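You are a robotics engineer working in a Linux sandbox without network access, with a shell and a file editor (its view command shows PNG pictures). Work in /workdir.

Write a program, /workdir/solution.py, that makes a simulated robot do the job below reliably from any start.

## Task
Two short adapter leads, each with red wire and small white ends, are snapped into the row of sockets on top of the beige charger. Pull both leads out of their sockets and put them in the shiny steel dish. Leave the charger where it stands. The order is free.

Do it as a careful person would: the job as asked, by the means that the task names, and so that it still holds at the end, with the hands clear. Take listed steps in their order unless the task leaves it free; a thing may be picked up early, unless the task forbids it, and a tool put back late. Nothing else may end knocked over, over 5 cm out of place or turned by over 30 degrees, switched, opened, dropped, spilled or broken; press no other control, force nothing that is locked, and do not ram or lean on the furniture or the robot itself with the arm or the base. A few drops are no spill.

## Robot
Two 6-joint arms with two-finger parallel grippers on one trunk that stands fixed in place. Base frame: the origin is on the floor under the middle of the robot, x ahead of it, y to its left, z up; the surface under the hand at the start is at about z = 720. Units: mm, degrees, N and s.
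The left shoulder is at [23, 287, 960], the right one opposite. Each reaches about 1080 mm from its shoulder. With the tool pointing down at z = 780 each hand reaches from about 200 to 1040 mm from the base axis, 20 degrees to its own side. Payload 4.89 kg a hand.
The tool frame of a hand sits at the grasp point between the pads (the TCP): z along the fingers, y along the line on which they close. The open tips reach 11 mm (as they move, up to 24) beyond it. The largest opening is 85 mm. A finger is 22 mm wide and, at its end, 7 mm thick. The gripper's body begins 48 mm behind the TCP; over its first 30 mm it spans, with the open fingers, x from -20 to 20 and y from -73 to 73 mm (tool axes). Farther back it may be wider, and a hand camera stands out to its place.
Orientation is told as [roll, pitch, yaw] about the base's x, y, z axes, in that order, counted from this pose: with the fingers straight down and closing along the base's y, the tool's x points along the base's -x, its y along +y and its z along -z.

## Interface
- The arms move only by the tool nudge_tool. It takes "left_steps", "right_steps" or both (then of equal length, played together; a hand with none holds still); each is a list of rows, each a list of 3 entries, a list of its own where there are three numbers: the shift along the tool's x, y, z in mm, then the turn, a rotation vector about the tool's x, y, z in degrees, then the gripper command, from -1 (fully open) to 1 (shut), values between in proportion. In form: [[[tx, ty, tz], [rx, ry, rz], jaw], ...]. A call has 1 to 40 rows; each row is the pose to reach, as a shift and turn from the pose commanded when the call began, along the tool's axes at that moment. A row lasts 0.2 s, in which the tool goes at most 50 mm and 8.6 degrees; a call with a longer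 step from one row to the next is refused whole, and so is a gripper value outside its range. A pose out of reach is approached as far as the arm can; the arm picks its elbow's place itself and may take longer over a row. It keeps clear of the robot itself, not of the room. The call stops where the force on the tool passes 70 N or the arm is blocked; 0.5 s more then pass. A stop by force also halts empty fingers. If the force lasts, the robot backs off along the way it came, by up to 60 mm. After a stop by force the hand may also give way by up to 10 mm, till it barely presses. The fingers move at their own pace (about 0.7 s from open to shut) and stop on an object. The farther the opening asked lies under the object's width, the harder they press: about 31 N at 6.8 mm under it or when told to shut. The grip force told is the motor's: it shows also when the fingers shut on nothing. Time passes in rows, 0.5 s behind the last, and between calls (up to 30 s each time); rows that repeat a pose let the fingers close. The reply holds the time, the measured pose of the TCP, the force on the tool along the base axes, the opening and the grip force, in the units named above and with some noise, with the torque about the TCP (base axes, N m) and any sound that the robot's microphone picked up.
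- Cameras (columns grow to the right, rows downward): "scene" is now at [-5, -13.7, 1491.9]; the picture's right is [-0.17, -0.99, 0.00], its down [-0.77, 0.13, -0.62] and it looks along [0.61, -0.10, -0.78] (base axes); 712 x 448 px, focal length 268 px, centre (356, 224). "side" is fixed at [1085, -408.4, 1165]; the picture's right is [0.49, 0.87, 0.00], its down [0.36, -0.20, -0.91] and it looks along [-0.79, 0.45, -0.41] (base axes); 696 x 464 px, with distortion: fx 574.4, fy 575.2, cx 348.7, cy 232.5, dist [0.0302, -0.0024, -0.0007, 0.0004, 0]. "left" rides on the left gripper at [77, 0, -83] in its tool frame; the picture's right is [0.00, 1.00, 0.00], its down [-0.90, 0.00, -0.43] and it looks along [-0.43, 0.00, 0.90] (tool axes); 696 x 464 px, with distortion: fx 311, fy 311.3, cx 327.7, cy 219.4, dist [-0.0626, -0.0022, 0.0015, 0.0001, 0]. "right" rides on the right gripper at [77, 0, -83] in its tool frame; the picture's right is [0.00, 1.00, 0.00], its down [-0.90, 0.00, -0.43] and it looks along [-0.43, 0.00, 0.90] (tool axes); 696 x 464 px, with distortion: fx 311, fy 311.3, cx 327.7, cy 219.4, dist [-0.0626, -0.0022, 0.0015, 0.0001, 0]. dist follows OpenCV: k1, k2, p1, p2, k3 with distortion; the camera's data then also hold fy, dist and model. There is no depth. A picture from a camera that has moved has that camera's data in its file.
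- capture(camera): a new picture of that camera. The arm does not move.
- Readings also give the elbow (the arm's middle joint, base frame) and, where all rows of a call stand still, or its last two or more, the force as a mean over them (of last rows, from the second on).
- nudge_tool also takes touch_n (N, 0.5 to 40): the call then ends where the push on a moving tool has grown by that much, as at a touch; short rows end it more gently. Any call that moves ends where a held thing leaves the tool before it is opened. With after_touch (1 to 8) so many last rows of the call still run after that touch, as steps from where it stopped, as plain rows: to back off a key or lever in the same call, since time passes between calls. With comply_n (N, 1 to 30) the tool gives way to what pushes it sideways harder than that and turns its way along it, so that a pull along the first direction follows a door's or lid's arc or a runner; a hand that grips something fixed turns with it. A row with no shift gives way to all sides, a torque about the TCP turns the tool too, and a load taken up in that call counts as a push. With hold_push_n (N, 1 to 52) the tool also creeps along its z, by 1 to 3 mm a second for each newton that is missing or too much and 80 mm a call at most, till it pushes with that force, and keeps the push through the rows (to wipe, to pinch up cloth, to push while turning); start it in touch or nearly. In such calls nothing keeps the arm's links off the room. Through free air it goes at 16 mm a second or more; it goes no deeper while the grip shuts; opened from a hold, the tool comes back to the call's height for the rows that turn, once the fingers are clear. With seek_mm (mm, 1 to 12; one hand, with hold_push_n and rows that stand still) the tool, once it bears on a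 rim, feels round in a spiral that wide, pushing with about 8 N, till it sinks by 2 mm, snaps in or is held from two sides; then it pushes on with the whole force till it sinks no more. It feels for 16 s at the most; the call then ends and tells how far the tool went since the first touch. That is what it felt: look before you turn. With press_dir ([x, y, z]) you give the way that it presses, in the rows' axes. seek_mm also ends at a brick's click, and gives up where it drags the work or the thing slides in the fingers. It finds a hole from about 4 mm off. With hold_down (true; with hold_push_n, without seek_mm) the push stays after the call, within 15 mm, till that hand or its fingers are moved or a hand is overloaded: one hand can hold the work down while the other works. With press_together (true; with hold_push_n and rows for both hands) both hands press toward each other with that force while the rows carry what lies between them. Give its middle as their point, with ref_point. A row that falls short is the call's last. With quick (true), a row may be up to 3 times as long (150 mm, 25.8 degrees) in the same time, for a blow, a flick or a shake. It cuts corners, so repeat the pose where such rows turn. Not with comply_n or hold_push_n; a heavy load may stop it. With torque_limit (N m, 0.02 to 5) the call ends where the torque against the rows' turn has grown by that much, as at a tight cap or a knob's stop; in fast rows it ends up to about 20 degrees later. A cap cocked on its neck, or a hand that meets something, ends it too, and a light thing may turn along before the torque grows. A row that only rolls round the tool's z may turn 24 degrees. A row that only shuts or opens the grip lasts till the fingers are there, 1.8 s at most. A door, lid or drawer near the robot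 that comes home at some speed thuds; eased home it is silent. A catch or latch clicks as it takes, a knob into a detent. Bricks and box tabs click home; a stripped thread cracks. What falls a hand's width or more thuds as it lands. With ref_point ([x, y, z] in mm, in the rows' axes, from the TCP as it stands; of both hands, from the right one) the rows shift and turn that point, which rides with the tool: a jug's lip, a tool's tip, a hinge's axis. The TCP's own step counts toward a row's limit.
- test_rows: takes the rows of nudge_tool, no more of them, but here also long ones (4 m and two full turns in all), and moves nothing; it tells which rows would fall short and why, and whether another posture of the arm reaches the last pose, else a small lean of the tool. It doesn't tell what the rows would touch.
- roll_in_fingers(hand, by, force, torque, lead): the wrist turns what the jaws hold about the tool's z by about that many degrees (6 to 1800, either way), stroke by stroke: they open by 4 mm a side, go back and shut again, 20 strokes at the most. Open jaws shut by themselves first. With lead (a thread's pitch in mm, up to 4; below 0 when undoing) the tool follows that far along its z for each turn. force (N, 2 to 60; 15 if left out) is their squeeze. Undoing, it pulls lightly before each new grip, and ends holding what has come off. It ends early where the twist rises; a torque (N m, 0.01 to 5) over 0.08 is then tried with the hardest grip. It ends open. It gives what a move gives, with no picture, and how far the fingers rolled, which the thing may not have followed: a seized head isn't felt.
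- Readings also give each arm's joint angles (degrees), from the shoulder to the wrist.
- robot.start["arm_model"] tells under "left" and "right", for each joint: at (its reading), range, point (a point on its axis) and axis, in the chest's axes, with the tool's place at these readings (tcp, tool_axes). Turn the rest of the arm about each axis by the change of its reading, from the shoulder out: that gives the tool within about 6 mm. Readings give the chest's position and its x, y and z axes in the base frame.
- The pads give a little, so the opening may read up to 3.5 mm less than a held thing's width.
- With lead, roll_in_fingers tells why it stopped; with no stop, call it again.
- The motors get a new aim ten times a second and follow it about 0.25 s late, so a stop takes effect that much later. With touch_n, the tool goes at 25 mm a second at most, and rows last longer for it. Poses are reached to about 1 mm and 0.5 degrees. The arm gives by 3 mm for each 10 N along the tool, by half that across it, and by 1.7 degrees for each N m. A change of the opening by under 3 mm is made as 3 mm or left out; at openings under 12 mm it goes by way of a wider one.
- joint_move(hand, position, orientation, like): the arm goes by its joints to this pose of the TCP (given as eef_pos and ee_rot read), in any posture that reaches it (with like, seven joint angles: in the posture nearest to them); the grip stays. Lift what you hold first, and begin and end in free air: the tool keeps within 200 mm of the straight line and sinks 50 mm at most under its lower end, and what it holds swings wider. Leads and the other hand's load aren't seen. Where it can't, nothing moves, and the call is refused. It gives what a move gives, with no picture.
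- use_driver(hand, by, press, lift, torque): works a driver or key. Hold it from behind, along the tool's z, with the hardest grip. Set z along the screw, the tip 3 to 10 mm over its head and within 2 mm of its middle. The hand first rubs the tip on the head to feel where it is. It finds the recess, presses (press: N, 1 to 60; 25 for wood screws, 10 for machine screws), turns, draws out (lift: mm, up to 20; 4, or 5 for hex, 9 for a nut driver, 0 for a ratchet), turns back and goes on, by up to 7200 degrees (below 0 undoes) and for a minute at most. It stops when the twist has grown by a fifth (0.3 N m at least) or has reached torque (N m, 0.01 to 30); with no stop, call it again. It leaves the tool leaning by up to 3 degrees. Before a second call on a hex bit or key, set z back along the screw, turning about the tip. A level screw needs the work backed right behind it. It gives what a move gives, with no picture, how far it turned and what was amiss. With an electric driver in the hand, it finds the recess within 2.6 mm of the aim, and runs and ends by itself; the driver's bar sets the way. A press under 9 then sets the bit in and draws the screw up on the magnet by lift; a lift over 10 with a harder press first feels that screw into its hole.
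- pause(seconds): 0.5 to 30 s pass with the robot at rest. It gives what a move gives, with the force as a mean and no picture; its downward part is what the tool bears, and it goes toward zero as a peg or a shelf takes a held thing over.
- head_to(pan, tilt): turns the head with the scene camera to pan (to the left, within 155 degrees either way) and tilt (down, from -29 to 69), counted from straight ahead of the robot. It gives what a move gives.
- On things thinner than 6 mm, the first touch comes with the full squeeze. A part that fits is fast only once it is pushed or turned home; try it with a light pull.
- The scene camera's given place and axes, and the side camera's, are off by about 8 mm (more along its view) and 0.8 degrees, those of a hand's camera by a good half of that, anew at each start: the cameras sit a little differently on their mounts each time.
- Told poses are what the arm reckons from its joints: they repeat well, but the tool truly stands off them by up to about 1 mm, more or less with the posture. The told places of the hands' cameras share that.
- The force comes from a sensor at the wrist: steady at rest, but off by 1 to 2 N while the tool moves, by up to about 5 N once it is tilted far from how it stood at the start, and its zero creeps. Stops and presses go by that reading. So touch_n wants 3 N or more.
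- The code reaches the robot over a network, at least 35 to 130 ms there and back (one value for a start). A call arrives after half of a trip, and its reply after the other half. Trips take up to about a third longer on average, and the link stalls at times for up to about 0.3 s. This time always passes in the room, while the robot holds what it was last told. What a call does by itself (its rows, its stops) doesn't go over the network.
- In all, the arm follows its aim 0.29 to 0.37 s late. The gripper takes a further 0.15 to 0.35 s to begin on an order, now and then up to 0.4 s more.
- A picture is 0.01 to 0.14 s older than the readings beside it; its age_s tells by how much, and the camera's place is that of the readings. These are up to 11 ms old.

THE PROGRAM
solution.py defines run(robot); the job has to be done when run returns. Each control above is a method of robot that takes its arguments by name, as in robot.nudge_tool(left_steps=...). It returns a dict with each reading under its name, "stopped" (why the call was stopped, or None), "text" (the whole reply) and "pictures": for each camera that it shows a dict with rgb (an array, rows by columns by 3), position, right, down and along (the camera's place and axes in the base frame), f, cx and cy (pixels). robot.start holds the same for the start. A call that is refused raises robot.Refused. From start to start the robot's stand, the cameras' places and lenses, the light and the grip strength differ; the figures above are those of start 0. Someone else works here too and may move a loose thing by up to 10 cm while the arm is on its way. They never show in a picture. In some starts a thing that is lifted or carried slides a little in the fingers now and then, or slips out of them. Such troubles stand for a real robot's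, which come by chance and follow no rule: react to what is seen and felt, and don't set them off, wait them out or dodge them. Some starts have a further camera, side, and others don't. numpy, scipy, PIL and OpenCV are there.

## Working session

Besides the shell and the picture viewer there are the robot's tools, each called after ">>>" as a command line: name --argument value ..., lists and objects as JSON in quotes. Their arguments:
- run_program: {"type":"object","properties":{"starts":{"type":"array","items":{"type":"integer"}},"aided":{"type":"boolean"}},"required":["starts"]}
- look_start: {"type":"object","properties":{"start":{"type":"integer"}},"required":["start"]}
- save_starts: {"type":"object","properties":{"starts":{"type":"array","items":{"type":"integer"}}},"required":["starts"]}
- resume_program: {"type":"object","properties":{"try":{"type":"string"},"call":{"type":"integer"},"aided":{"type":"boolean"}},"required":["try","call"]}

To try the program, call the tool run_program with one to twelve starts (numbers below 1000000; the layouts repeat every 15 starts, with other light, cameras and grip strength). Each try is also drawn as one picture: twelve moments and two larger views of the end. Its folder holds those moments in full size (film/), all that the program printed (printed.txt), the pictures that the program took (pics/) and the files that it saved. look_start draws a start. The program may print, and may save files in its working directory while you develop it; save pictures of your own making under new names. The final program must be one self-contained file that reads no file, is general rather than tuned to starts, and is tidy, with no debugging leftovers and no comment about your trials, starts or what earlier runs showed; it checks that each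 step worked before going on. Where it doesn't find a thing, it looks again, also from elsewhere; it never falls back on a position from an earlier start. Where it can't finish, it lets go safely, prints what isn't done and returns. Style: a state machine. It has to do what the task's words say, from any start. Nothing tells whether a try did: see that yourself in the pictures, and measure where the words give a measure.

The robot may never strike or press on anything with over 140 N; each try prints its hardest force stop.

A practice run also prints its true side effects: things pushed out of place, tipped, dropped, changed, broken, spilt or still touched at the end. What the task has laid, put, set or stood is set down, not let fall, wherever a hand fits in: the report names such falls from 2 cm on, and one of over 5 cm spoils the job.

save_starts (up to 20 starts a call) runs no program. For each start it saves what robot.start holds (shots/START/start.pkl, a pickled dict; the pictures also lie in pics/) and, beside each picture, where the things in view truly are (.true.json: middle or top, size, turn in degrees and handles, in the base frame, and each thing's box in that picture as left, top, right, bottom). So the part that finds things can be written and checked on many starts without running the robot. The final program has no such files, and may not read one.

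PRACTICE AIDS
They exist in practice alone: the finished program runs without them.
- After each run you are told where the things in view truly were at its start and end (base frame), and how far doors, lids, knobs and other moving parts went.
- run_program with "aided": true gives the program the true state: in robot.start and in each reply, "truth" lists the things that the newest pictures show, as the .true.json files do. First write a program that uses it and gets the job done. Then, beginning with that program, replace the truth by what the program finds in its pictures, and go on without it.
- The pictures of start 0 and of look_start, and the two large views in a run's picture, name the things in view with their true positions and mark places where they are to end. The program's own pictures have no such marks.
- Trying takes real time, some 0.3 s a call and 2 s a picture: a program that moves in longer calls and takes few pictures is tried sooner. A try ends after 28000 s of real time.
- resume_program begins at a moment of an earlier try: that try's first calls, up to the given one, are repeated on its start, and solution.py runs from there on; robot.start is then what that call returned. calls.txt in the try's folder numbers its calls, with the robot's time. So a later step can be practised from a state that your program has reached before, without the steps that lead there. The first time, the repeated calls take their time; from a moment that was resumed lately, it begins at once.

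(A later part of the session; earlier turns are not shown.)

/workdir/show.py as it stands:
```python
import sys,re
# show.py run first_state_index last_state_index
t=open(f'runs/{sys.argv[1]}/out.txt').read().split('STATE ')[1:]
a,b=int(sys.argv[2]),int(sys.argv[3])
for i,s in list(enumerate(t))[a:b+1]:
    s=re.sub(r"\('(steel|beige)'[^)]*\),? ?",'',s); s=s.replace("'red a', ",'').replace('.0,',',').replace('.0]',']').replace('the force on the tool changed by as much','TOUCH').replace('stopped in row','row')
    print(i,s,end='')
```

```bash
cd /workdir && python show.py 013_start0 6 10 | cut -c1-170; python show.py 013_start0 15 24| cut -c1-170;  grep -n "STATE PICK" runs/013_start0/out.txt | sed 's/.*cand//' | tr '\n' ' '; grep -o "('beige', [^)]*)" runs/013_start0/out.txt | uniq -c
```

```text
6 PULL left charger [419.1, 51, -0.5] dish [ 553. -234.] plugged [45, -9] cand None
  39 t=70.5 left [391.6, 97.2, 772.2] [-0.1, 0.1, -9.1] F=[-0.7, -2.2, 0.3] w=6.8 
  40 t=74.4 left [391.9, 97.5, 786.2] [0, 0.1, -9.1] F=[-0.1, 0, 0.1] w=6.8  heard: pop
  INJECT 1 4
  42 t=79.0 left [360.9, 97.7, 785.8] [0, 0.1, -9] F=[-0.1, 0.4, 0.7] w=0.0 
  43 t=80.9 right [424.8, 40.2, 784.4] [-0.4, 55.1, -90.6] F=[3.7, -1.1, -0.1] w=0.0 
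  44 t=82.4 right [424.6, -40.2, 822.9] [-0.2, 55, -90.7] F=[3.1, -0.4, 0.2] w=0.0 
  45 t=85.0 right [423.8, -147.2, 876.7] [0, 0.1, -90.5] F=[0.1, -0.3, 0.2] w=0.0 
  46 t=86.1 right [423.7, -147.4, 899.1] [0, 0.1, -90.5] F=[-0.1, -0.1, -0.9] w=0.0 
  47 t=89.6 right [450.3, -520.3, 1000.9] [0.1, 0, 0] F=[0.2, 0.5, -0.8] w=85.2 
The lead slipped out of the fingers.
  48 t=91.9 left [361.1, 97.7, 785.6] [0, 0.1, -9.1] F=[-0.4, -0.1, 0.2] w=22.0 
7 SEARCH left charger [419.1, 51, -0.5] dish [ 553. -234.] plugged [-9] cand None
  49 t=93.4 left [361.3, 97.6, 870.8] [0, 0.1, -9] F=[0.3, -0.2, 0] w=22.0 
  50 t=95.3 left [386.2, 98, 869.1] [0, 0.2, -0.1] F=[-0.1, -0.1, -0.1] w=85.2 
  CAP 51 left [([397, 39, 758], -90, 0), ([280, 74, 728], -120, 164), ]
  52 t=97.2 left [386.2, 168.3, 870.5] [-0.1, 0, -0.1] F=[-0.2, -0.1, 0.7] w=85.2 
  CAP 53 left [([397, 39, 758], -90, 0), ([280, 74, 728], -120, 164), ]
8 PICK_UP left charger [419.1, 51, -0.5] dish [ 553. -234.] plugged [-9] cand [274.64489796  77.16938776]
  54 t=99.6 left [274.3, 76.7, 823.9] [0.1, 0, -0.1] F=[0.1, -0.1, 0.1] w=85.2 
  CAP 55 left [([397, 39, 758], -90, 0), ([280, 74, 728], -120, 164), ]
9 SEARCH left charger [419.1, 51, -0.5] dish [ 553. -234.] plugged [-9] cand [274.64489796  77.16938776]
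  56 t=101.3 left [274.6, 77, 870.4] [0, 0, -0.1] F=[-0.2, 0.2, -0.2] w=85.2 
  57 t=103.0 left [386.1, 97.8, 869.9] [0, 0, 0.3] F=[-0.3, 0.5, 0.6] w=85.2 
  CAP 58 left [([397, 39, 758], -90, 0), ([280, 74, 728], -120, 164), ]
  59 t=104.8 left [385.6, 167.5, 870.4] [0, -0.3, -0.2] F=[0.1, -0.5, 0.3] w=85.2 
  CAP 60 left [([397, 39, 758], -90, 0), ([280, 74, 728], -120, 164), ]
  61 t=107.1 left [385.9, 27.4, 869.7] [0.1, 0.1, 0.3] F=[0, 0.2, 0.2] w=85.2 
  CAP 62 left [([397, 39, 758], -90, 0), ([280, 74, 728], -120, 164), ]
  63 t=109.1 left [456.5, 98.1, 869.9] [0, 0.1, -0.2] F=[-0.6, -0.6, 0] w=85.2 
  CAP 64 left [([397, 39, 758], -90, 0), ([280, 74, 728], -120, 164), ]
  65 t=111.4 left [325.2, 97.6, 870.2] [0, 0, -0.2] F=[-0.2, 0.1, 0.2] w=85.2 
  CAP 66 left [([397, 39, 758], -90, 0), ([280, 74, 728], -120, 164), ]
  67 t=113.1 left [324.9, 97.7, 900.3] [0, 0, -0.2] F=[-0.1, -0.3, -0.4] w=85.2 
  68 t=116.2 left [489.4, -233.6, 899.6] [0, -0.2, 0.3] F=[0.1, 0.1, -0.4] w=85.2 
  69 t=117.3 left [488, -234, 869.8] [-0.1, 0.3, -0.2] F=[0, 0, 0.1] w=85.2 
  CAP 70 left [([397, 39, 758], -90, 0), ([280, 74, 728], -120, 164), ]
  71 t=118.8 left [488, -234.1, 900.4] [-0.1, 0.2, -0.2] F=[0.4, -0.5, 0.1] w=85.2 
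  72 t=120.8 left [420.8, -91.8, 899.7] [0.1, 0, 0.3] F=[0, -0.4, -0.2] w=85.2 
  73 t=121.9 left [421, -91.8, 870.2] [0.1, 0, -0.3] F=[-0.5, -0.2, 0] w=85.2 
  CAP 74 left [([397, 39, 758], -90, 0), ([280, 74, 728], -120, 164), ]
  75 t=123.4 left [421, -91.6, 900.3] [0.1, 0, -0.3] F=[0.3, -0.1, -0.2] w=85.2 
  76 t=125.4 left [353.6, 51.5, 900] [-0.3, -0.1, 0.2] F=[-0.4, -0.1, -0.5] w=85.2 
  77 t=126.5 left [353.9, 51.1, 869.8] [0.3, 0.2, 0.2] F=[-0.7, -0.1, 0.1] w=85.2 
  CAP 78 left [([397, 39, 758], -90, 0), ([280, 74, 728], -120, 164), ]
  79 t=128.6 left [444.2, 50.3, 869.9] [-0.2, 0, -0.3] F=[-0.7, -0.4, 0.2] w=85.2 
  CAP 80 left [([397, 39, 758], -90, 0), ([280, 74, 728], -120, 164), ]
The lost lead is not in sight.
10 COUNT left charger [419.1, 51, -0.5] dish [ 553. -234.] plugged [-9] cand [274.64489796  77.16938776]
  81 t=130.3 left [444.4, 50.4, 900.1] [-0.2, -0.1, -0.3] F=[0, -0.2, -0.2] w=85.2 
  82 t=133.1 left [572.8, -233.8, 899] [0.2, 0.2, 0.2] F=[-0.1, 0.1, -0.2] w=85.2 
  83 t=134.4 left [574.1, -234, 845.7] [0.1, 0, -0.3] F=[0.5, -0.4, 0.1] w=85.2 
  CAP 84 left [([397, 39, 758], -90, 0), ([280, 74, 728], -120, 164)]
0 in the dish, 1 still plugged in.
15 CARRY right charger [419.9, 49.8, -0.5] dish [ 553. -234.] plugged [] cand [274.64489796  77.16938776]
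  CAP 121 scene [([352, 40, 754], -88, 8), ([280, 74, 728], -120, 164), ]
  122 t=209.2 right [345.6, -36.9, 769.8] [0.4, 0, 0.4] F=[0.6, 4.1, 12.2] w=6.8 
  INJECT 9 12
  124 t=216.1 right [421.4, -217.8, 769.3] [-0.4, -0.1, -0.1] F=[-0.2, 2.6, 13.5] w=0.0 
The lead slipped out of the fingers.
  125 t=219.0 right [421.1, -218, 769.4] [-0.4, -0.1, -0.1] F=[-0.1, -0.5, 0.1] w=22.0 
16 SEARCH right charger [419.9, 49.8, -0.5] dish [ 553. -234.] plugged [] cand [274.64489796  77.16938776]
  126 t=220.5 right [421.2, -218.2, 864.5] [-0.3, 0.4, -0.2] F=[0.4, 0.3, -0.8] w=22.0 
  127 t=221.7 right [421.2, -218.4, 869.6] [-0.3, 0.4, -0.1] F=[-0.1, -0.1, -1.2] w=22.0 
  128 t=223.4 right [446.9, -218, 870.9] [0, 0.1, -0.1] F=[-0.2, -0.1, -0.1] w=85.2 
  CAP 129 right [([393, -222, 723], -21, 86), ([280, 74, 728], -120, 164), ]
17 PICK_UP right charger [419.9, 49.8, -0.5] dish [ 553. -234.] plugged [] cand [ 390.97106599 -214.33807107]
  130 t=225.5 right [390.4, -214.2, 825.2] [0, 0.1, -0.1] F=[1, -0.2, 0.4] w=85.2 
  CAP 131 right [([393, -222, 723], -21, 86), ([280, 74, 728], -120, 164), ]
  132 t=227.1 right [456.1, -214.9, 824.7] [-0.1, -0.2, -0.1] F=[-0.5, -0.5, 0.4] w=85.2 
  CAP 133 right [([393, -222, 723], -21, 86), ([280, 74, 728], -120, 164), ]
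  134 t=230.2 right [401.9, -223.8, 815.4] [-0.1, -0.2, -60.7] F=[0.3, -0.2, -0.2] w=22.4 
  135 t=232.2 right [402, -223.9, 815.4] [-0.1, -0.2, -60.6] F=[0.6, -0.3, -0.3] w=22.4 
  136 t=237.1 right [402.3, -224.6, 756.1] [-0.1, -0.2, -60.6] F=[-0.3, -0.2, 0.3] w=22.4 
  137 t=240.6 right [402.4, -224.8, 743.6] [-0.1, -0.2, -61.1] F=[0.4, 0.4, 0.9] w=22.4 row 15 (right hand): the force on the tool changed by as mu
  138 t=241.8 right [402.5, -224.8, 744.7] [-0.1, -0.2, -61.1] F=[-0.2, -0.3, 0.3] w=22.4 
  139 t=244.1 right [402.5, -224.8, 744.7] [-0.1, -0.2, -61.1] F=[-0.2, -0.1, 0.5] w=0.0 
  140 t=246.6 right [402.5, -224.9, 744.7] [-0.1, -0.2, -61.1] F=[-0.3, -0.5, 0.4] w=22.0 
18 SEARCH right charger [419.9, 49.8, -0.5] dish [ 553. -234.] plugged [] cand [ 390.97106599 -214.33807107]
  141 t=248.3 right [402.4, -224.7, 870.5] [-0.1, -0.2, -61.1] F=[0.1, 0.4, -1.2] w=22.0 
  142 t=251.0 right [415.7, -214.6, 869.2] [0.2, 0, 0.3] F=[-0.3, -0.2, -0.2] w=85.2 
  CAP 143 right [([396, -135, 723], -13, 86), ([280, 74, 728], -120, 164), ]
19 PICK_UP right charger [419.9, 49.8, -0.5] dish [ 553. -234.] plugged [] cand [ 394.07844124 -128.2695873 ]
  144 t=253.2 right [394, -128.5, 825.2] [0.1, 0.1, -0.3] F=[0.3, -0.1, 0.6] w=85.2 
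  CAP 145 right [([396, -135, 723], -13, 86), ([280, 74, 728], -120, 164), ]
  146 t=254.8 right [458.7, -127.9, 825.4] [0.1, 0.1, 0.2] F=[0.3, 0.5, -0.6] w=85.2 
  CAP 147 right [([396, -135, 723], -13, 86), ([280, 74, 728], -120, 164), ]
  148 t=257.7 right [406.7, -135.9, 814.9] [0, -0.5, -52.1] F=[0.8, -0.6, 0.3] w=21.6 
  149 t=259.6 right [406.8, -135.9, 814.9] [0, -0.5, -52] F=[0.7, -0.5, 0.2] w=21.6 
  150 t=264.5 right [406.5, -135.9, 756.1] [0, -0.5, -52] F=[0.6, 0.9, 0] w=21.6 
  151 t=268.1 right [406.7, -135.7, 743.8] [0, -0.5, -52] F=[0.2, 0.4, 1] w=21.6 row 15 (right hand): the force on the tool changed by as mu
  152 t=269.2 right [406.5, -135.7, 744.9] [0, -0.5, -52] F=[0.5, -0.5, 0.3] w=21.6 
  153 t=271.6 right [406.6, -135.7, 744.9] [0, -0.5, -52] F=[0.1, -0.2, 0.3] w=4.8 
  154 t=273.1 right [406.2, -136.9, 768] [0, -0.5, -52] F=[0.3, 0, -0.8] w=4.8 
20 CARRY right charger [419.9, 49.8, -0.5] dish [ 553. -234.] plugged [] cand [ 394.07844124 -128.2695873 ]
  CAP 155 scene [([396, -135, 747], -49, 90), ([280, 74, 728], -120, 164), ]
  INJECT 4 9
  157 t=278.4 right [420.8, -197.6, 767.5] [0, -0.2, -19.7] F=[0.1, 0, 0.5] w=0.0 
The lead slipped out of the fingers.
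  158 t=280.9 right [420.8, -197.7, 767.5] [0, -0.2, -19.7] F=[-0.2, 0.1, 0.4] w=22.0 
21 SEARCH right charger [419.9, 49.8, -0.5] dish [ 553. -234.] plugged [] cand [ 394.07844124 -128.2695873 ]
  159 t=282.4 right [421.3, -197.4, 870.1] [0, -0.2, -19.7] F=[0.3, 0.5, -0.5] w=22.0 
  160 t=283.9 right [445.7, -197, 869.8] [0, 0.1, 0] F=[0.5, -0.3, -0.6] w=85.2 
  CAP 161 right [([403, -244, 723], 15, 86), ([280, 74, 728], -120, 164), ]
22 PICK_UP right charger [419.9, 49.8, -0.5] dish [ 553. -234.] plugged [] cand [ 396.94358974 -238.15897436]
  162 t=286.0 right [396.7, -239, 825] [0, 0.1, 0] F=[0.3, 0, -0.6] w=85.2 
  CAP 163 right [([403, -244, 723], 15, 86), ([280, 74, 728], -120, 164), ]
  164 t=287.6 right [463.1, -238.6, 825.3] [0, 0.2, 0] F=[-0.6, 0, -0.7] w=85.2 
  CAP 165 right [([403, -244, 723], 15, 86), ([280, 74, 728], -120, 164), ]
  166 t=289.7 right [410.1, -239, 814.8] [0.1, -0.2, -27.3] F=[1, -0.3, -0.5] w=22.0 
  167 t=291.6 right [410.2, -239.1, 814.8] [0.1, -0.2, -27.3] F=[1.1, -0.3, -0.5] w=22.0 
  168 t=295.7 right [411.2, -239, 769.6] [0.1, -0.2, -27.3] F=[0.3, 0.5, 0.4] w=21.6 row 18 (right hand): the force on the tool changed by as mu
  169 t=297.1 right [411.2, -238.9, 769.6] [0.1, -0.2, -27.3] F=[0.6, 0.1, 0.5] w=22.0 row 4 (right hand): the force on the tool changed by as muc
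  170 t=299.0 right [411.2, -238.9, 769.6] [0.1, -0.2, -27.3] F=[0.2, 0.1, 0.5] w=22.0 
23 SEARCH right charger [419.9, 49.8, -0.5] dish [ 553. -234.] plugged [] cand [ 396.94358974 -238.15897436]
  171 t=300.5 right [410.3, -239.8, 869.5] [0.1, -0.2, -27.3] F=[0.6, 0.1, -1.1] w=22.0 
  172 t=302.2 right [422.8, -238.3, 870.5] [0.1, -0.1, -0.2] F=[-0.7, -0.3, -0.6] w=85.2 
  CAP 173 right [([403, -244, 723], 15, 86), ([280, 74, 728], -120, 164), ]
24 PICK_UP right charger [419.9, 49.8, -0.5] dish [ 553. -234.] plugged [] cand [ 396.93817095 -238.83576014]
  174 t=304.2 right [397.3, -238.3, 824.7] [0, 0.1, 0.3] F=[0.2, 0.1, 0.3] w=85.2 
  CAP 175 right [([403, -244, 723], 15, 86), ([280, 74, 728], -120, 164), ]
  176 t=305.8 right [462.7, -239.1, 825] [0, 0.1, -0.2] F=[0.1, 0.1, 0.2] w=85.2 
  CAP 177 right [([403, -244, 723], 15, 86), ([280, 74, 728], -120, 164), ]
  178 t=308.5 right [410.5, -239.6, 815.2] [0.1, -0.2, -44.3] F=[0.4, 0.3, -0.5] w=22.0 
  179 t=310.4 right [410.6, -239.6, 815.1] [0.1, -0.2, -44.2] F=[0.6, -0.1, -0.2] w=22.0 
  180 t=314.6 right [409.8, -239.2, 769.5] [0.1, -0.2, -44.2] F=[-0.4, -0.3, 0.2] w=22.0 row 18 (right hand): the force on the tool changed by as mu
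  181 t=316.0 right [409.9, -239.1, 769.5] [0.1, -0.2, -44.2] F=[-0.1, -0.2, 1] w=22.0 row 4 (right hand): the force on the tool changed by as muc
  182 t=317.9 right [410, -239.1, 769.5] [0.1, -0.2, -44.2] F=[-0.2, -0.1, 0.3] w=22.0 
 [274.64489796  77.16938776]  [ 390.97106599 -214.33807107]  [ 394.07844124 -128.2695873 ]  [ 396.94358974 -238.15897436]  [ 396.93817095 -238.83576014]  [ 397.72587935 -238.26035413]  [ 397.39467325 -238.46252075]  [ 397.11335763 -239.90401689]  [ 396.75151775 -239.81291266]  [ 397.3726608 -239.5763862]  [ 396.9205066  -239.99010161]  [ 396.62796169 -239.75404856]  [ 396.8514061  -239.77927143]  [ 395.0731807  -241.46622774]  [ 395.77969934 -241.0943536 ]  [ 395.62115472 -241.34886325]  [ 395.06655942 -241.62656405]  [ 593.49017857 -383.73839286]  [ 592.47033087 -382.83144862]  [ 595.5669343  -382.02924442]  [ 598.15863641 -382.80070864]  [ 596.92417971 -385.55941972]  [ 622.18743928 -389.68130241]  [ 625.00671653 -390.49312665]  [ 624.22452104 -390.52182945]  [ 636.59601913 -396.1674634 ]  [ 624.0355597  -390.83061091]  [ 625.46383824 -391.36452152]       9 ('beige', [420.0, 50.0, 733.0], -90.0, 0)
     19 ('beige', [421.0, 50.0, 733.0], -90.0, 0)
      1 ('beige', [390.0, 46.0, 733.0], -121.0, 0)
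     13 ('beige', [465.0, -209.0, 733.0], -116.0, 0)
      3 ('beige', [466.0, -208.0, 733.0], -116.0, 0)
      3 ('beige', [465.0, -208.0, 733.0], -116.0, 0)
      3 ('beige', [465.0, -209.0, 733.0], -116.0, 0)
      3 ('beige', [465.0, -208.0, 733.0], -116.0, 0)
      3 ('beige', [466.0, -209.0, 733.0], -116.0, 0)
      6 ('beige', [465.0, -209.0, 733.0], -116.0, 0)
      3 ('beige', [465.0, -208.0, 733.0], -116.0, 0)
     13 ('beige', [470.0, -201.0, 733.0], -117.0, 0)
     25 ('beige', [478.0, -180.0, 733.0], -100.0, 0)
```

```bash
cd /workdir && ls && wc -l src/*.py && cat src/a_head.py src/b_geom.py src/c_charger.py
```

```text
aided1.py
aided2.py
avg.py
build.py
crop.py
dev_tail.py
grid.py
lg.py
lib.py
mk.sh
mont.py
pics
runs
shots
show.py
slide.py
solution.py
src
start0
summ.py
t1.py
t2.py
t3.py
t4.py
t5.py
t6.py
v
vis.py
   49 src/a_head.py
  114 src/b_geom.py
  102 src/c_charger.py
   35 src/d_dish.py
   71 src/e_leads.py
   98 src/f_arms.py
  445 src/g_job.py
  914 total
"""Pull both adapter leads out of the charger and lay them in the steel dish.

One hand holds the charger down while the other draws a lead straight up, carries
it low along the robot's side of the bench and sets it down in the dish.  A lead
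that slips out of the fingers is looked for and picked up again.  Things are found
in pictures that are redrawn as seen from straight above.  Units: mm, degrees, N.
"""
import math
from collections import Counter, namedtuple
from enum import Enum, auto

import cv2
import numpy as np
from scipy import ndimage
from scipy.optimize import least_squares
from scipy.spatial.transform import Rotation

BENCH_Z = 720.0
WORK_CENTRE, WORK_SPAN = (550.0, 0.0), 420.0    # the part of the bench that the hands reach

# The charger in its own frame: u along the row of sockets, v toward the display.
CHARGER_HALF_U, CHARGER_HALF_V = 59.0, 29.0
CHARGER_TOP = BENCH_Z + 26.0
SOCKETS_U, SOCKETS_V = (45.0, 27.0, 9.0, -9.0, -27.0, -45.0), -14.7
KEYS_U, KEYS_V = (22.0, 42.0), 15.0
MARKS_U, MARKS_V = np.array([-50.0, 50.0]), np.array([12.0, 12.0])    # the ends of its dark panel

DISH_RIM_R, DISH_RIM_Z = 73.0, BENCH_Z + 42.0
DISH_FLOOR_R, DISH_FLOOR_Z = 59.5, BENCH_Z + 10.0

LEAD_COUNT = 2
PLUGGED_WIRE_Z = CHARGER_TOP + 17.0
PLUGGED_TOP_Z = CHARGER_TOP + 21.0
LYING_WIRE_HEIGHT = 4.0
LONGEST_WIRE = 24.0         # from end to end, as one lead's wire may show in a picture
GRIP_FROM_SOCKET = 13.0     # toward the free end, which the pads then cover with room to spare

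TIP = 24.0                  # how far the nearly shut fingertips reach beyond the TCP
PAD_HALF_WIDTH, PAD_THICKNESS = 11.0, 7.0
WIDE, NARROW, SHUT = 85.0, 22.0, 0.0
CAMERA_BEHIND = 77.0
MOUNT_DOUBT = np.array([3.0, 3.0, 7.0, 0.4, 0.4, 0.4])    # of a hand camera's place and turn
PARKING = {"left": (430.0, 430.0), "right": (450.0, -520.0)}
PARKING_Z, TRAVEL_Z, CLOSE_LOOK_Z = 1000.0, 900.0, 815.0

TOUCH_N, HOLD_N, PULL_LIMIT_N = 4.0, 25.0, 22.0
HOLD_TILT, HOLD_FROM_SOCKET = 55.0, 43.0
LANE_Z = BENCH_Z + 24.0 + TIP               # carrying height: a lead that slips hardly bounces
OVER_RIM_Z = DISH_RIM_Z + 8.0 + TIP


# ---------------------------------------------------------------- geometry

def direction(angle):
    """Level unit vector at this angle from the base's x axis."""
    return np.array([math.cos(math.radians(angle)), math.sin(math.radians(angle))])


def angle_of(vector):
    return math.degrees(math.atan2(vector[1], vector[0]))


def distance(a, b):
    return np.linalg.norm(np.subtract(a, b), axis=-1)


def jaw_yaw(angle):
    """The yaw nearest to straight ahead at which the jaws lie along this angle."""
    return (angle + 90) % 180 - 90


def tool_axes(roll, pitch, yaw):
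    turn = Rotation.from_euler("xyz", [roll, pitch, yaw], degrees=True)
    return turn.as_matrix() @ np.diag([-1.0, 1.0, -1.0])


class Frame(namedtuple("Frame", "x y yaw")):
    """A level frame whose v axis points along yaw and whose u axis lies to the left of it."""

    @property
    def centre(self):
        return np.array([self.x, self.y])

    def point(self, u, v):
        return (self.centre + np.multiply.outer(v, direction(self.yaw))
                + np.multiply.outer(u, direction(self.yaw + 90)))

    def local(self, xy):
        offset = np.asarray(xy) - self.centre
        return offset @ direction(self.yaw + 90), offset @ direction(self.yaw)


def grid(half_u, half_v, step):
    """u (along columns) and v (along rows) of the cells of a grid round the origin."""
    columns, rows = round(half_u / step), round(half_v / step)
    return np.meshgrid(np.arange(-columns, columns + 1) * step, np.arange(-rows, rows + 1) * step)


def outside_charger(charger, xy):
    """How far level points lie outside the charger's outline; below 0 inside it."""
    u, v = charger.local(xy)
    return np.maximum(np.abs(u) - CHARGER_HALF_U, np.abs(v) - CHARGER_HALF_V)


# ---------------------------------------------------------------- pictures

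class View:
    """A picture with its camera; mount is the camera's shift and turn from its told place."""

    def __init__(self, picture, mount=None):
        mount = np.zeros(6) if mount is None else mount
        axes = np.array([picture["right"], picture["down"], picture["along"]], float).T
        self.picture = picture
        self.position = np.array(picture["position"], float) + axes @ mount[:3]
        self.axes = axes @ Rotation.from_rotvec(mount[3:], degrees=True).as_matrix()

    def pixels(self, xy, z):
        """Columns and rows at which level points at height z show; negative if out of sight."""
        picture = self.picture
        ray = (xy - self.position[:2]) @ self.axes[:2] + (z - self.position[2]) * self.axes[2]
        depth = np.maximum(ray[..., 2], 1e-3)
        x, y = ray[..., 0] / depth, ray[..., 1] / depth
        r2 = x * x + y * y
        k1, k2, p1, p2, k3 = picture.get("dist", np.zeros(5))
        radial = 1 + r2 * (k1 + r2 * (k2 + r2 * k3))
        across = x * radial + 2 * p1 * x * y + p2 * (r2 + 2 * x * x)
        down = y * radial + p1 * (r2 + 2 * y * y) + 2 * p2 * x * y
        pixels = np.stack([picture["f"] * across + picture["cx"],
                           picture.get("fy", picture["f"]) * down + picture["cy"]], -1)
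        return np.where((r2 < 3.5)[..., None], pixels, -9.0)

    def drift(self, xy, z):
        """How the line of sight through a point runs sideways for each mm of height."""
        return (self.position[:2] - xy) / (self.position[2] - z)


class Plan:
    """What a view shows of the level plane at height z, redrawn from straight above."""

    def __init__(self, view, frame, z, half_u, half_v, step):
        self.step = step
        self.u, self.v = grid(half_u, half_v, step)
        self.xy = frame.point(self.u, self.v)
        rgb = view.picture["rgb"].astype(np.float32)
        colour_cast = np.median((rgb + 8) / (rgb.mean(-1, keepdims=True) + 8), (0, 1))
        rgb /= colour_cast
        pixels_a_cell = step * view.picture["f"] / distance(view.position, [frame.x, frame.y, z])
        if pixels_a_cell > 1.2:
            rgb = cv2.GaussianBlur(rgb, (0, 0), 0.4 * pixels_a_cell)
        pixels = view.pixels(self.xy, z).astype(np.float32)
        self.seen = np.all((pixels >= 0) & (pixels <= np.array(rgb.shape[1::-1]) - 1), -1)
        self.rgb = cv2.remap(rgb, pixels, None, cv2.INTER_LINEAR)
        self.usual_grey = np.median(rgb)
        self.rgb[~self.seen] = self.usual_grey
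        self.grey = self.rgb.mean(-1)

    def smoothed(self, image, mm):
        return cv2.GaussianBlur(image, (0, 0), mm / self.step)

    def redness(self):
        """About 0.8 on red wire; about 0 on grey, beige, orange and purple."""
        red, green, blue = np.moveaxis(np.log(self.smoothed(self.rgb, 0.4) + 20), -1, 0)
        return red - np.maximum(green, blue) - np.maximum(green - blue, 0)


# ---------------------------------------------------------------- finding the charger

def charger_drawing(u, v, step):
    """Grey levels of the charger's top, and of the bench around it, at these places."""
    # Rounded boxes: middle u and v, half size in u and v, corner radius, grey level.
    boxes = [(0, -0.8, 58.2, 28.3, 6, 212), (0, 12.6, 52.3, 10.6, 5, 80), (-20.9, 12.6, 25.9, 6.7, 0.5, 107)]
    for key_u in KEYS_U:
        boxes += [(key_u, KEYS_V, 3.4, 3.6, 1, 50), (key_u, 5.4, 6.2, 1.4, 0.5, 180)]
    for socket_u in SOCKETS_U:
        boxes += [(socket_u, SOCKETS_V, 3.2, 3.9, 0.3, 230), (socket_u, SOCKETS_V, 1.6, 2.4, 0.3, 165),
                  (socket_u, -5.6, 1.6, 2.4, 0.8, 165)]
    image = np.full(u.shape, 95, np.float32)
    for mid_u, mid_v, half_u, half_v, radius, grey in boxes:
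        du, dv = np.abs(u - mid_u) - half_u + radius, np.abs(v - mid_v) - half_v + radius
        outside = np.hypot(np.maximum(du, 0), np.maximum(dv, 0)) + np.minimum(np.maximum(du, dv), 0) - radius
        image += np.clip(0.5 - outside / step, 0, 1) * (grey - image)
    return image


def masked_correlation(image, drawing, mask):
    """Normalised correlation of the masked part of a drawing with each place of an image."""
    count = mask.sum()
    drawing = (drawing - (drawing * mask).sum() / count) * mask
    image = image - image.mean()
    total = cv2.matchTemplate(image, mask, cv2.TM_CCORR)
    spread = cv2.matchTemplate(image * image, mask, cv2.TM_CCORR) - total * total / count
    norm = np.sqrt((spread + 25 * count) * (drawing ** 2).sum())
    return cv2.matchTemplate(image, drawing, cv2.TM_CCORR) / norm


def spot_charger(view, near, span, least_match=0.8):
    """The charger's frame to a few mm, sought within span of near; None if it isn't seen."""
    step, half = 2.0, 76
    plan = Plan(view, Frame(*near, 0), CHARGER_TOP, span + half, span + half, step)
    grey = plan.smoothed(plan.grey, 1.5)
    cells = Frame(0, 0, 0).point(*grid(half, half, step))
    middle = len(cells) // 2
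    best_match, best = least_match, None
    for yaw in range(-180, 180, 5):
        drawing = plan.smoothed(charger_drawing(*Frame(0, 0, yaw).local(cells), step), 2.0)
        mask = (outside_charger(Frame(0, 0, yaw), cells) < 8).astype(np.float32)
        _, match, _, (column, row) = cv2.minMaxLoc(masked_correlation(grey, drawing, mask))
        if match > best_match:
            best_match, best = match, Frame(*plan.xy[row + middle, column + middle], yaw)
    return best


def charger_marks(view, near):
    """Pixels of the two ends of the charger's dark panel in a close view; None if it isn't seen."""
    frame = spot_charger(view, near, 130, least_match=0.65)
    if frame is None:
        return None
    plan = Plan(view, frame, CHARGER_TOP, 68, 38, 0.4)
    drawing = charger_drawing(plan.u, plan.v, plan.step)
    free_of_leads = ((np.abs(plan.u) < 64) & (plan.v > -9) & (plan.v < 33)).astype(np.uint8)
    criteria = (cv2.TERM_CRITERIA_COUNT | cv2.TERM_CRITERIA_EPS, 50, 1e-5)
    warp = np.eye(2, 3, dtype=np.float32)
    try:
        for blur in (2.0, 0.5):
            match, warp = cv2.findTransformECC(
                plan.smoothed(plan.grey, blur), plan.smoothed(drawing, math.hypot(blur, 0.5)),
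                warp, cv2.MOTION_AFFINE, criteria, free_of_leads, 1)
    except cv2.error:
        return None
    if match < 0.82:
        return None
    corner = np.array([plan.u[0, 0], plan.v[0, 0]])
    cells = (np.stack([MARKS_U, MARKS_V], -1) - corner) / plan.step
    found = np.linalg.solve(warp[:, :2], (cells - warp[:, 2]).T).T * plan.step + corner
    return view.pixels(frame.point(*found.T), CHARGER_TOP)


def fit_charger(sightings, near, mount=None):
    """Fit the charger's frame to (picture, marks) pairs, and the camera's mount if none is given.

    Returns the frame, the mount and the largest miss in pixels.
    """
    def misses(values):
        marks = Frame(*values[:3]).point(MARKS_U, MARKS_V)
        views = [(View(picture, values[3:] if mount is None else mount), seen) for picture, seen in sightings]
        return np.ravel([view.pixels(marks, CHARGER_TOP) - seen for view, seen in views])

    def cost(values):
        return np.r_[misses(values) / 0.4, values[3:] / MOUNT_DOUBT[:len(values) - 3]]

    values = least_squares(cost, np.r_[near, np.zeros(6 if mount is None else 0)]).x
    return Frame(*values[:3]), values[3:] if mount is None else mount, np.abs(misses(values)).max()


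def plugged_leads(view, charger):
    """For each socket that has a lead: the angle by which its wire slants from -v toward +u."""
    plan = Plan(view, charger, PLUGGED_WIRE_Z, 60, 30, 0.25)
    red = plan.redness() > 0.25
    slants = {}
    for socket_u in SOCKETS_U:
        sideways, outward = plan.u - socket_u, SOCKETS_V - plan.v
        wire = red & (np.abs(sideways) < 5) & (outward > 3) & (outward < 12)
        if wire.sum() * plan.step ** 2 > 4:
            slants[socket_u] = angle_of([outward[wire].mean(), sideways[wire].mean()])
    return slants
```

```bash
cd /workdir && cat src/d_dish.py src/e_leads.py src/f_arms.py
```

```text
# ---------------------------------------------------------------- finding the dish

def ring_evidence(plan, radius):
    """For each cell: how much of the visible part of a circle round it runs along an edge."""
    level = plan.smoothed(np.log(plan.grey + 20), plan.step)
    along_u, along_v = cv2.Sobel(level, -1, 1, 0) / 8, cv2.Sobel(level, -1, 0, 1) / 8
    gripper = ndimage.binary_opening(plan.grey < 0.35 * plan.usual_grey, iterations=2)
    visible = ndimage.binary_erosion(plan.seen & ~gripper, iterations=2).astype(np.float32)
    weight = visible / (along_u ** 2 + along_v ** 2 + 1e-4)
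    u, v = grid(radius + 6, radius + 6, plan.step)
    angle = np.arctan2(v, u)
    ring = np.exp(-0.5 * ((np.hypot(u, v) - radius) / 2.0) ** 2)
    ring /= ring.sum()
    evidence = (cv2.filter2D((along_u ** 2 - along_v ** 2) * weight, -1, ring * np.cos(2 * angle))
                + cv2.filter2D(2 * along_u * along_v * weight, -1, ring * np.sin(2 * angle)))
    return evidence / np.maximum(cv2.filter2D(visible, -1, ring), 0.6)


def spot_dish(view, near, span):
    """The middle of the steel dish, sought within span of near; None if it isn't seen."""
    half = span + DISH_RIM_R + 8
    rim = Plan(view, Frame(*near, 0), DISH_RIM_Z, half, half, 1.5)
    floor = Plan(view, Frame(*near, 0), DISH_FLOOR_Z, half, half, 1.5)
    evidence = (ring_evidence(rim, DISH_RIM_R) + ring_evidence(floor, DISH_FLOOR_R)) / 2
    evidence[np.maximum(np.abs(rim.u), np.abs(rim.v)) > span] = 0
    while evidence.max() > 0.38:
        middle = rim.xy.reshape(-1, 2)[evidence.argmax()]
        inside = distance(rim.xy, middle) < 50
        red, green, blue = np.percentile(floor.rgb[inside], 70, axis=0)
        if red > 0.95 * blue and green > 0.75 * floor.usual_grey:    # bright steel, not a blue-grey bowl
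            return middle
        evidence[inside] = 0
    return None


# ---------------------------------------------------------------- finding loose leads

def extent(points):
    return 2 * cv2.minEnclosingCircle(points.astype(np.float32))[1]


def short_wires(plan, longest):
    """The level points of each short, thin piece of red wire."""
    redness = plan.redness()
    labels, _ = ndimage.label(ndimage.binary_dilation(redness > 0.15, iterations=round(1 / plan.step)))
    wires = []
    for label, box in enumerate(ndimage.find_objects(labels), 1):
        piece = np.where(labels[box] == label, redness[box], 0)
        if piece.max() < 0.25 or not plan.seen[box].all() or extent(plan.xy[box][piece > 0.15]) > longest + 5:
            continue
        points = plan.xy[box][piece > 0.45 * piece.max()]
        if 5 < extent(points) < longest and 6 < len(points) * plan.step ** 2 < 3.5 * longest:
            wires.append(points)
    return wires


def leads_in_dish(view, dish):
    """Where the leads in the dish lie; two whose wires touch are told twice."""
    plan = Plan(view, Frame(*dish, 0), DISH_FLOOR_Z + LYING_WIRE_HEIGHT, 80, 80, 0.5)
    plan.rgb[distance(plan.xy, dish) > DISH_FLOOR_R + 3] = plan.usual_grey    # the wall mirrors them
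    places = []
    for wire in short_wires(plan, 2 * LONGEST_WIRE):
        places += [wire.mean(0)] * (2 if extent(wire) > LONGEST_WIRE else 1)
    return places


Lying = namedtuple("Lying", "middle grip yaw white_ends")


def lying_leads(view, near, span, surface_z):
    """The leads that lie within span of near, the nearest first.

    Each comes with the middle of its wire, and the place and lengthwise angle of its larger end.
    """
    plan = Plan(view, Frame(*near, 0), surface_z + LYING_WIRE_HEIGHT, span + 45, span + 45, 0.5)
    whiteness = plan.smoothed(plan.rgb.min(-1), 1.0)
    leads = []
    for wire in short_wires(plan, LONGEST_WIRE):
        middle = wire.mean(0)
        if distance(middle, near) > span:
            continue
        axis = np.linalg.svd(wire - middle, full_matrices=False)[2][0]
        around = distance(plan.xy, middle) < 24
        ends = [white_end(plan, whiteness, around, wire, outward) for outward in (axis, -axis)]
        ends = [end for end in ends if end is not None]
        _, grip, yaw = max(ends, key=lambda end: end[0], default=(0, middle, angle_of(axis)))
        leads.append(Lying(middle, grip, yaw, len(ends)))
    return sorted(leads, key=lambda lead: distance(lead.middle, near))


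def white_end(plan, whiteness, around, wire, outward):
    """Area, middle and outward angle of the white end on this side of a wire; None if none shows."""
    reach = wire @ outward
    joint = wire[reach > reach.max() - 1.5].mean(0)
    beyond = around & ((plan.xy - joint) @ outward > -1.5)
    gap = distance(plan.xy, joint)
    brightest = np.where(beyond & (gap < 6), whiteness, 0).argmax()
    peak, ground = whiteness.flat[brightest], np.median(whiteness[around])
    if peak < 1.1 * ground:
        return None
    labels, _ = ndimage.label(beyond & (gap < 14) & (whiteness > 0.6 * peak + 0.4 * ground))
    points = plan.xy[labels == labels.flat[brightest]]
    area = len(points) * plan.step ** 2
    return (area, points.mean(0), angle_of(points.mean(0) - joint)) if 4 < area < 130 else None


# ---------------------------------------------------------------- the arms

class Hindered(Exception):
    """A hand did not get where it was sent."""


def other(hand):
    return "right" if hand == "left" else "left"


class Arms:
    """Moves the hands to poses in the base frame and keeps the newest readings."""

    def __init__(self, robot):
        self.robot = robot
        self.readings = robot.start
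        self.jaws = {hand: robot.start[f"{hand}_opening"] for hand in PARKING}

    def position(self, hand):
        return np.array(self.readings[f"{hand}_eef_pos"], float)

    def axes(self, hand):
        return tool_axes(*self.readings[f"{hand}_ee_rot"])

    def opening(self, hand):
        return self.readings[f"{hand}_opening"]

    def holds_lead(self, hand):
        return self.jaws[hand] == SHUT and 0.6 < self.opening(hand) < 16

    def nudge(self, hand, position, axes=None, opening=None, pace=35.0, rest=1, **guards):
        """One straight move, pace mm a row; returns why it was stopped, or None."""
        if opening is not None:
            self.jaws[hand] = opening
        jaw = float(np.clip(1 - 2 * self.jaws[hand] / WIDE, -1, 1))
        now = self.axes(hand)
        shift = now.T @ (position - self.position(hand))
        turn = np.zeros(3) if axes is None else Rotation.from_matrix(now.T @ axes).as_rotvec(degrees=True)
        count = math.ceil(max(np.linalg.norm(shift) / pace, np.linalg.norm(turn) / 7, 1))
        count = min(count, 40 - rest)
        shares = np.minimum(np.arange(1, count + rest + 1) / count, 1)
        rows = [[(shift * share).tolist(), (turn * share).tolist(), jaw] for share in shares]
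        self.readings = self.robot.nudge_tool(**{f"{hand}_steps": rows}, **guards)
        return self.readings["stopped"]

    def reach(self, hand, position, axes=None, opening=None, pace=35.0, within=3.0):
        """Move through free air to a pose."""
        for _ in range(3):
            stopped = self.nudge(hand, position, axes, opening, pace)
            if stopped and "left the tool" not in stopped:
                raise Hindered(stopped)
            if not stopped and distance(self.position(hand), position) < within:
                return
        if distance(self.position(hand), position) > 3.0:
            raise Hindered(f"the {hand} hand fell short")

    def go(self, hand, xy, z, yaw=0.0, **manner):
        """Move through free air, with the fingers pointing down."""
        self.reach(hand, np.r_[xy, z], tool_axes(0, 0, yaw), **manner)

    def travel(self, hand, xy, z, yaw=0.0):
        """Move an empty hand up, over and down to a place, and open it."""
        here = self.position(hand)
        clear_z = max(z, CLOSE_LOOK_Z if distance(here[:2], xy) < 150 else TRAVEL_Z)
        if here[2] < min(clear_z, TRAVEL_Z) - 10:
            self.reach(hand, np.r_[here[:2], min(clear_z, TRAVEL_Z)])
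        if clear_z > z:
            self.go(hand, xy, clear_z, yaw, opening=WIDE)
        self.go(hand, xy, z, yaw, opening=WIDE)
        if self.opening(hand) < WIDE - 5:
            self.set_jaws(hand, WIDE)

    def park(self, hand):
        if distance(self.position(hand), np.r_[PARKING[hand], PARKING_Z]) > 10:
            self.travel(hand, PARKING[hand], PARKING_Z)

    def lift(self, hand, by, **manner):
        return self.nudge(hand, self.position(hand) + [0, 0, by], **manner)

    def set_jaws(self, hand, opening):
        self.lift(hand, 0, opening=opening, rest=5)

    def feel_down(self, hand, lowest_z):
        """Sink slowly till the hand touches something; returns the TCP's height then, or None."""
        while self.position(hand)[2] > lowest_z + 2:
            depth = min(self.position(hand)[2] - lowest_z, 36)
            stopped = self.lift(hand, -depth, pace=1.0, touch_n=TOUCH_N)
            if stopped and "left the tool" not in stopped:
                return self.position(hand)[2]
        return None

    def press_down(self, hand):
        """Press on what the hand touches and keep pressing; returns whether the force is there."""
        down = self.axes(hand).T @ [0, 0, -1.0]
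        self.lift(hand, 0, rest=5, hold_push_n=HOLD_N, press_dir=down.tolist(), hold_down=True)
        return self.readings[f"{hand}_ft_force"][2] > 0.6 * HOLD_N
```

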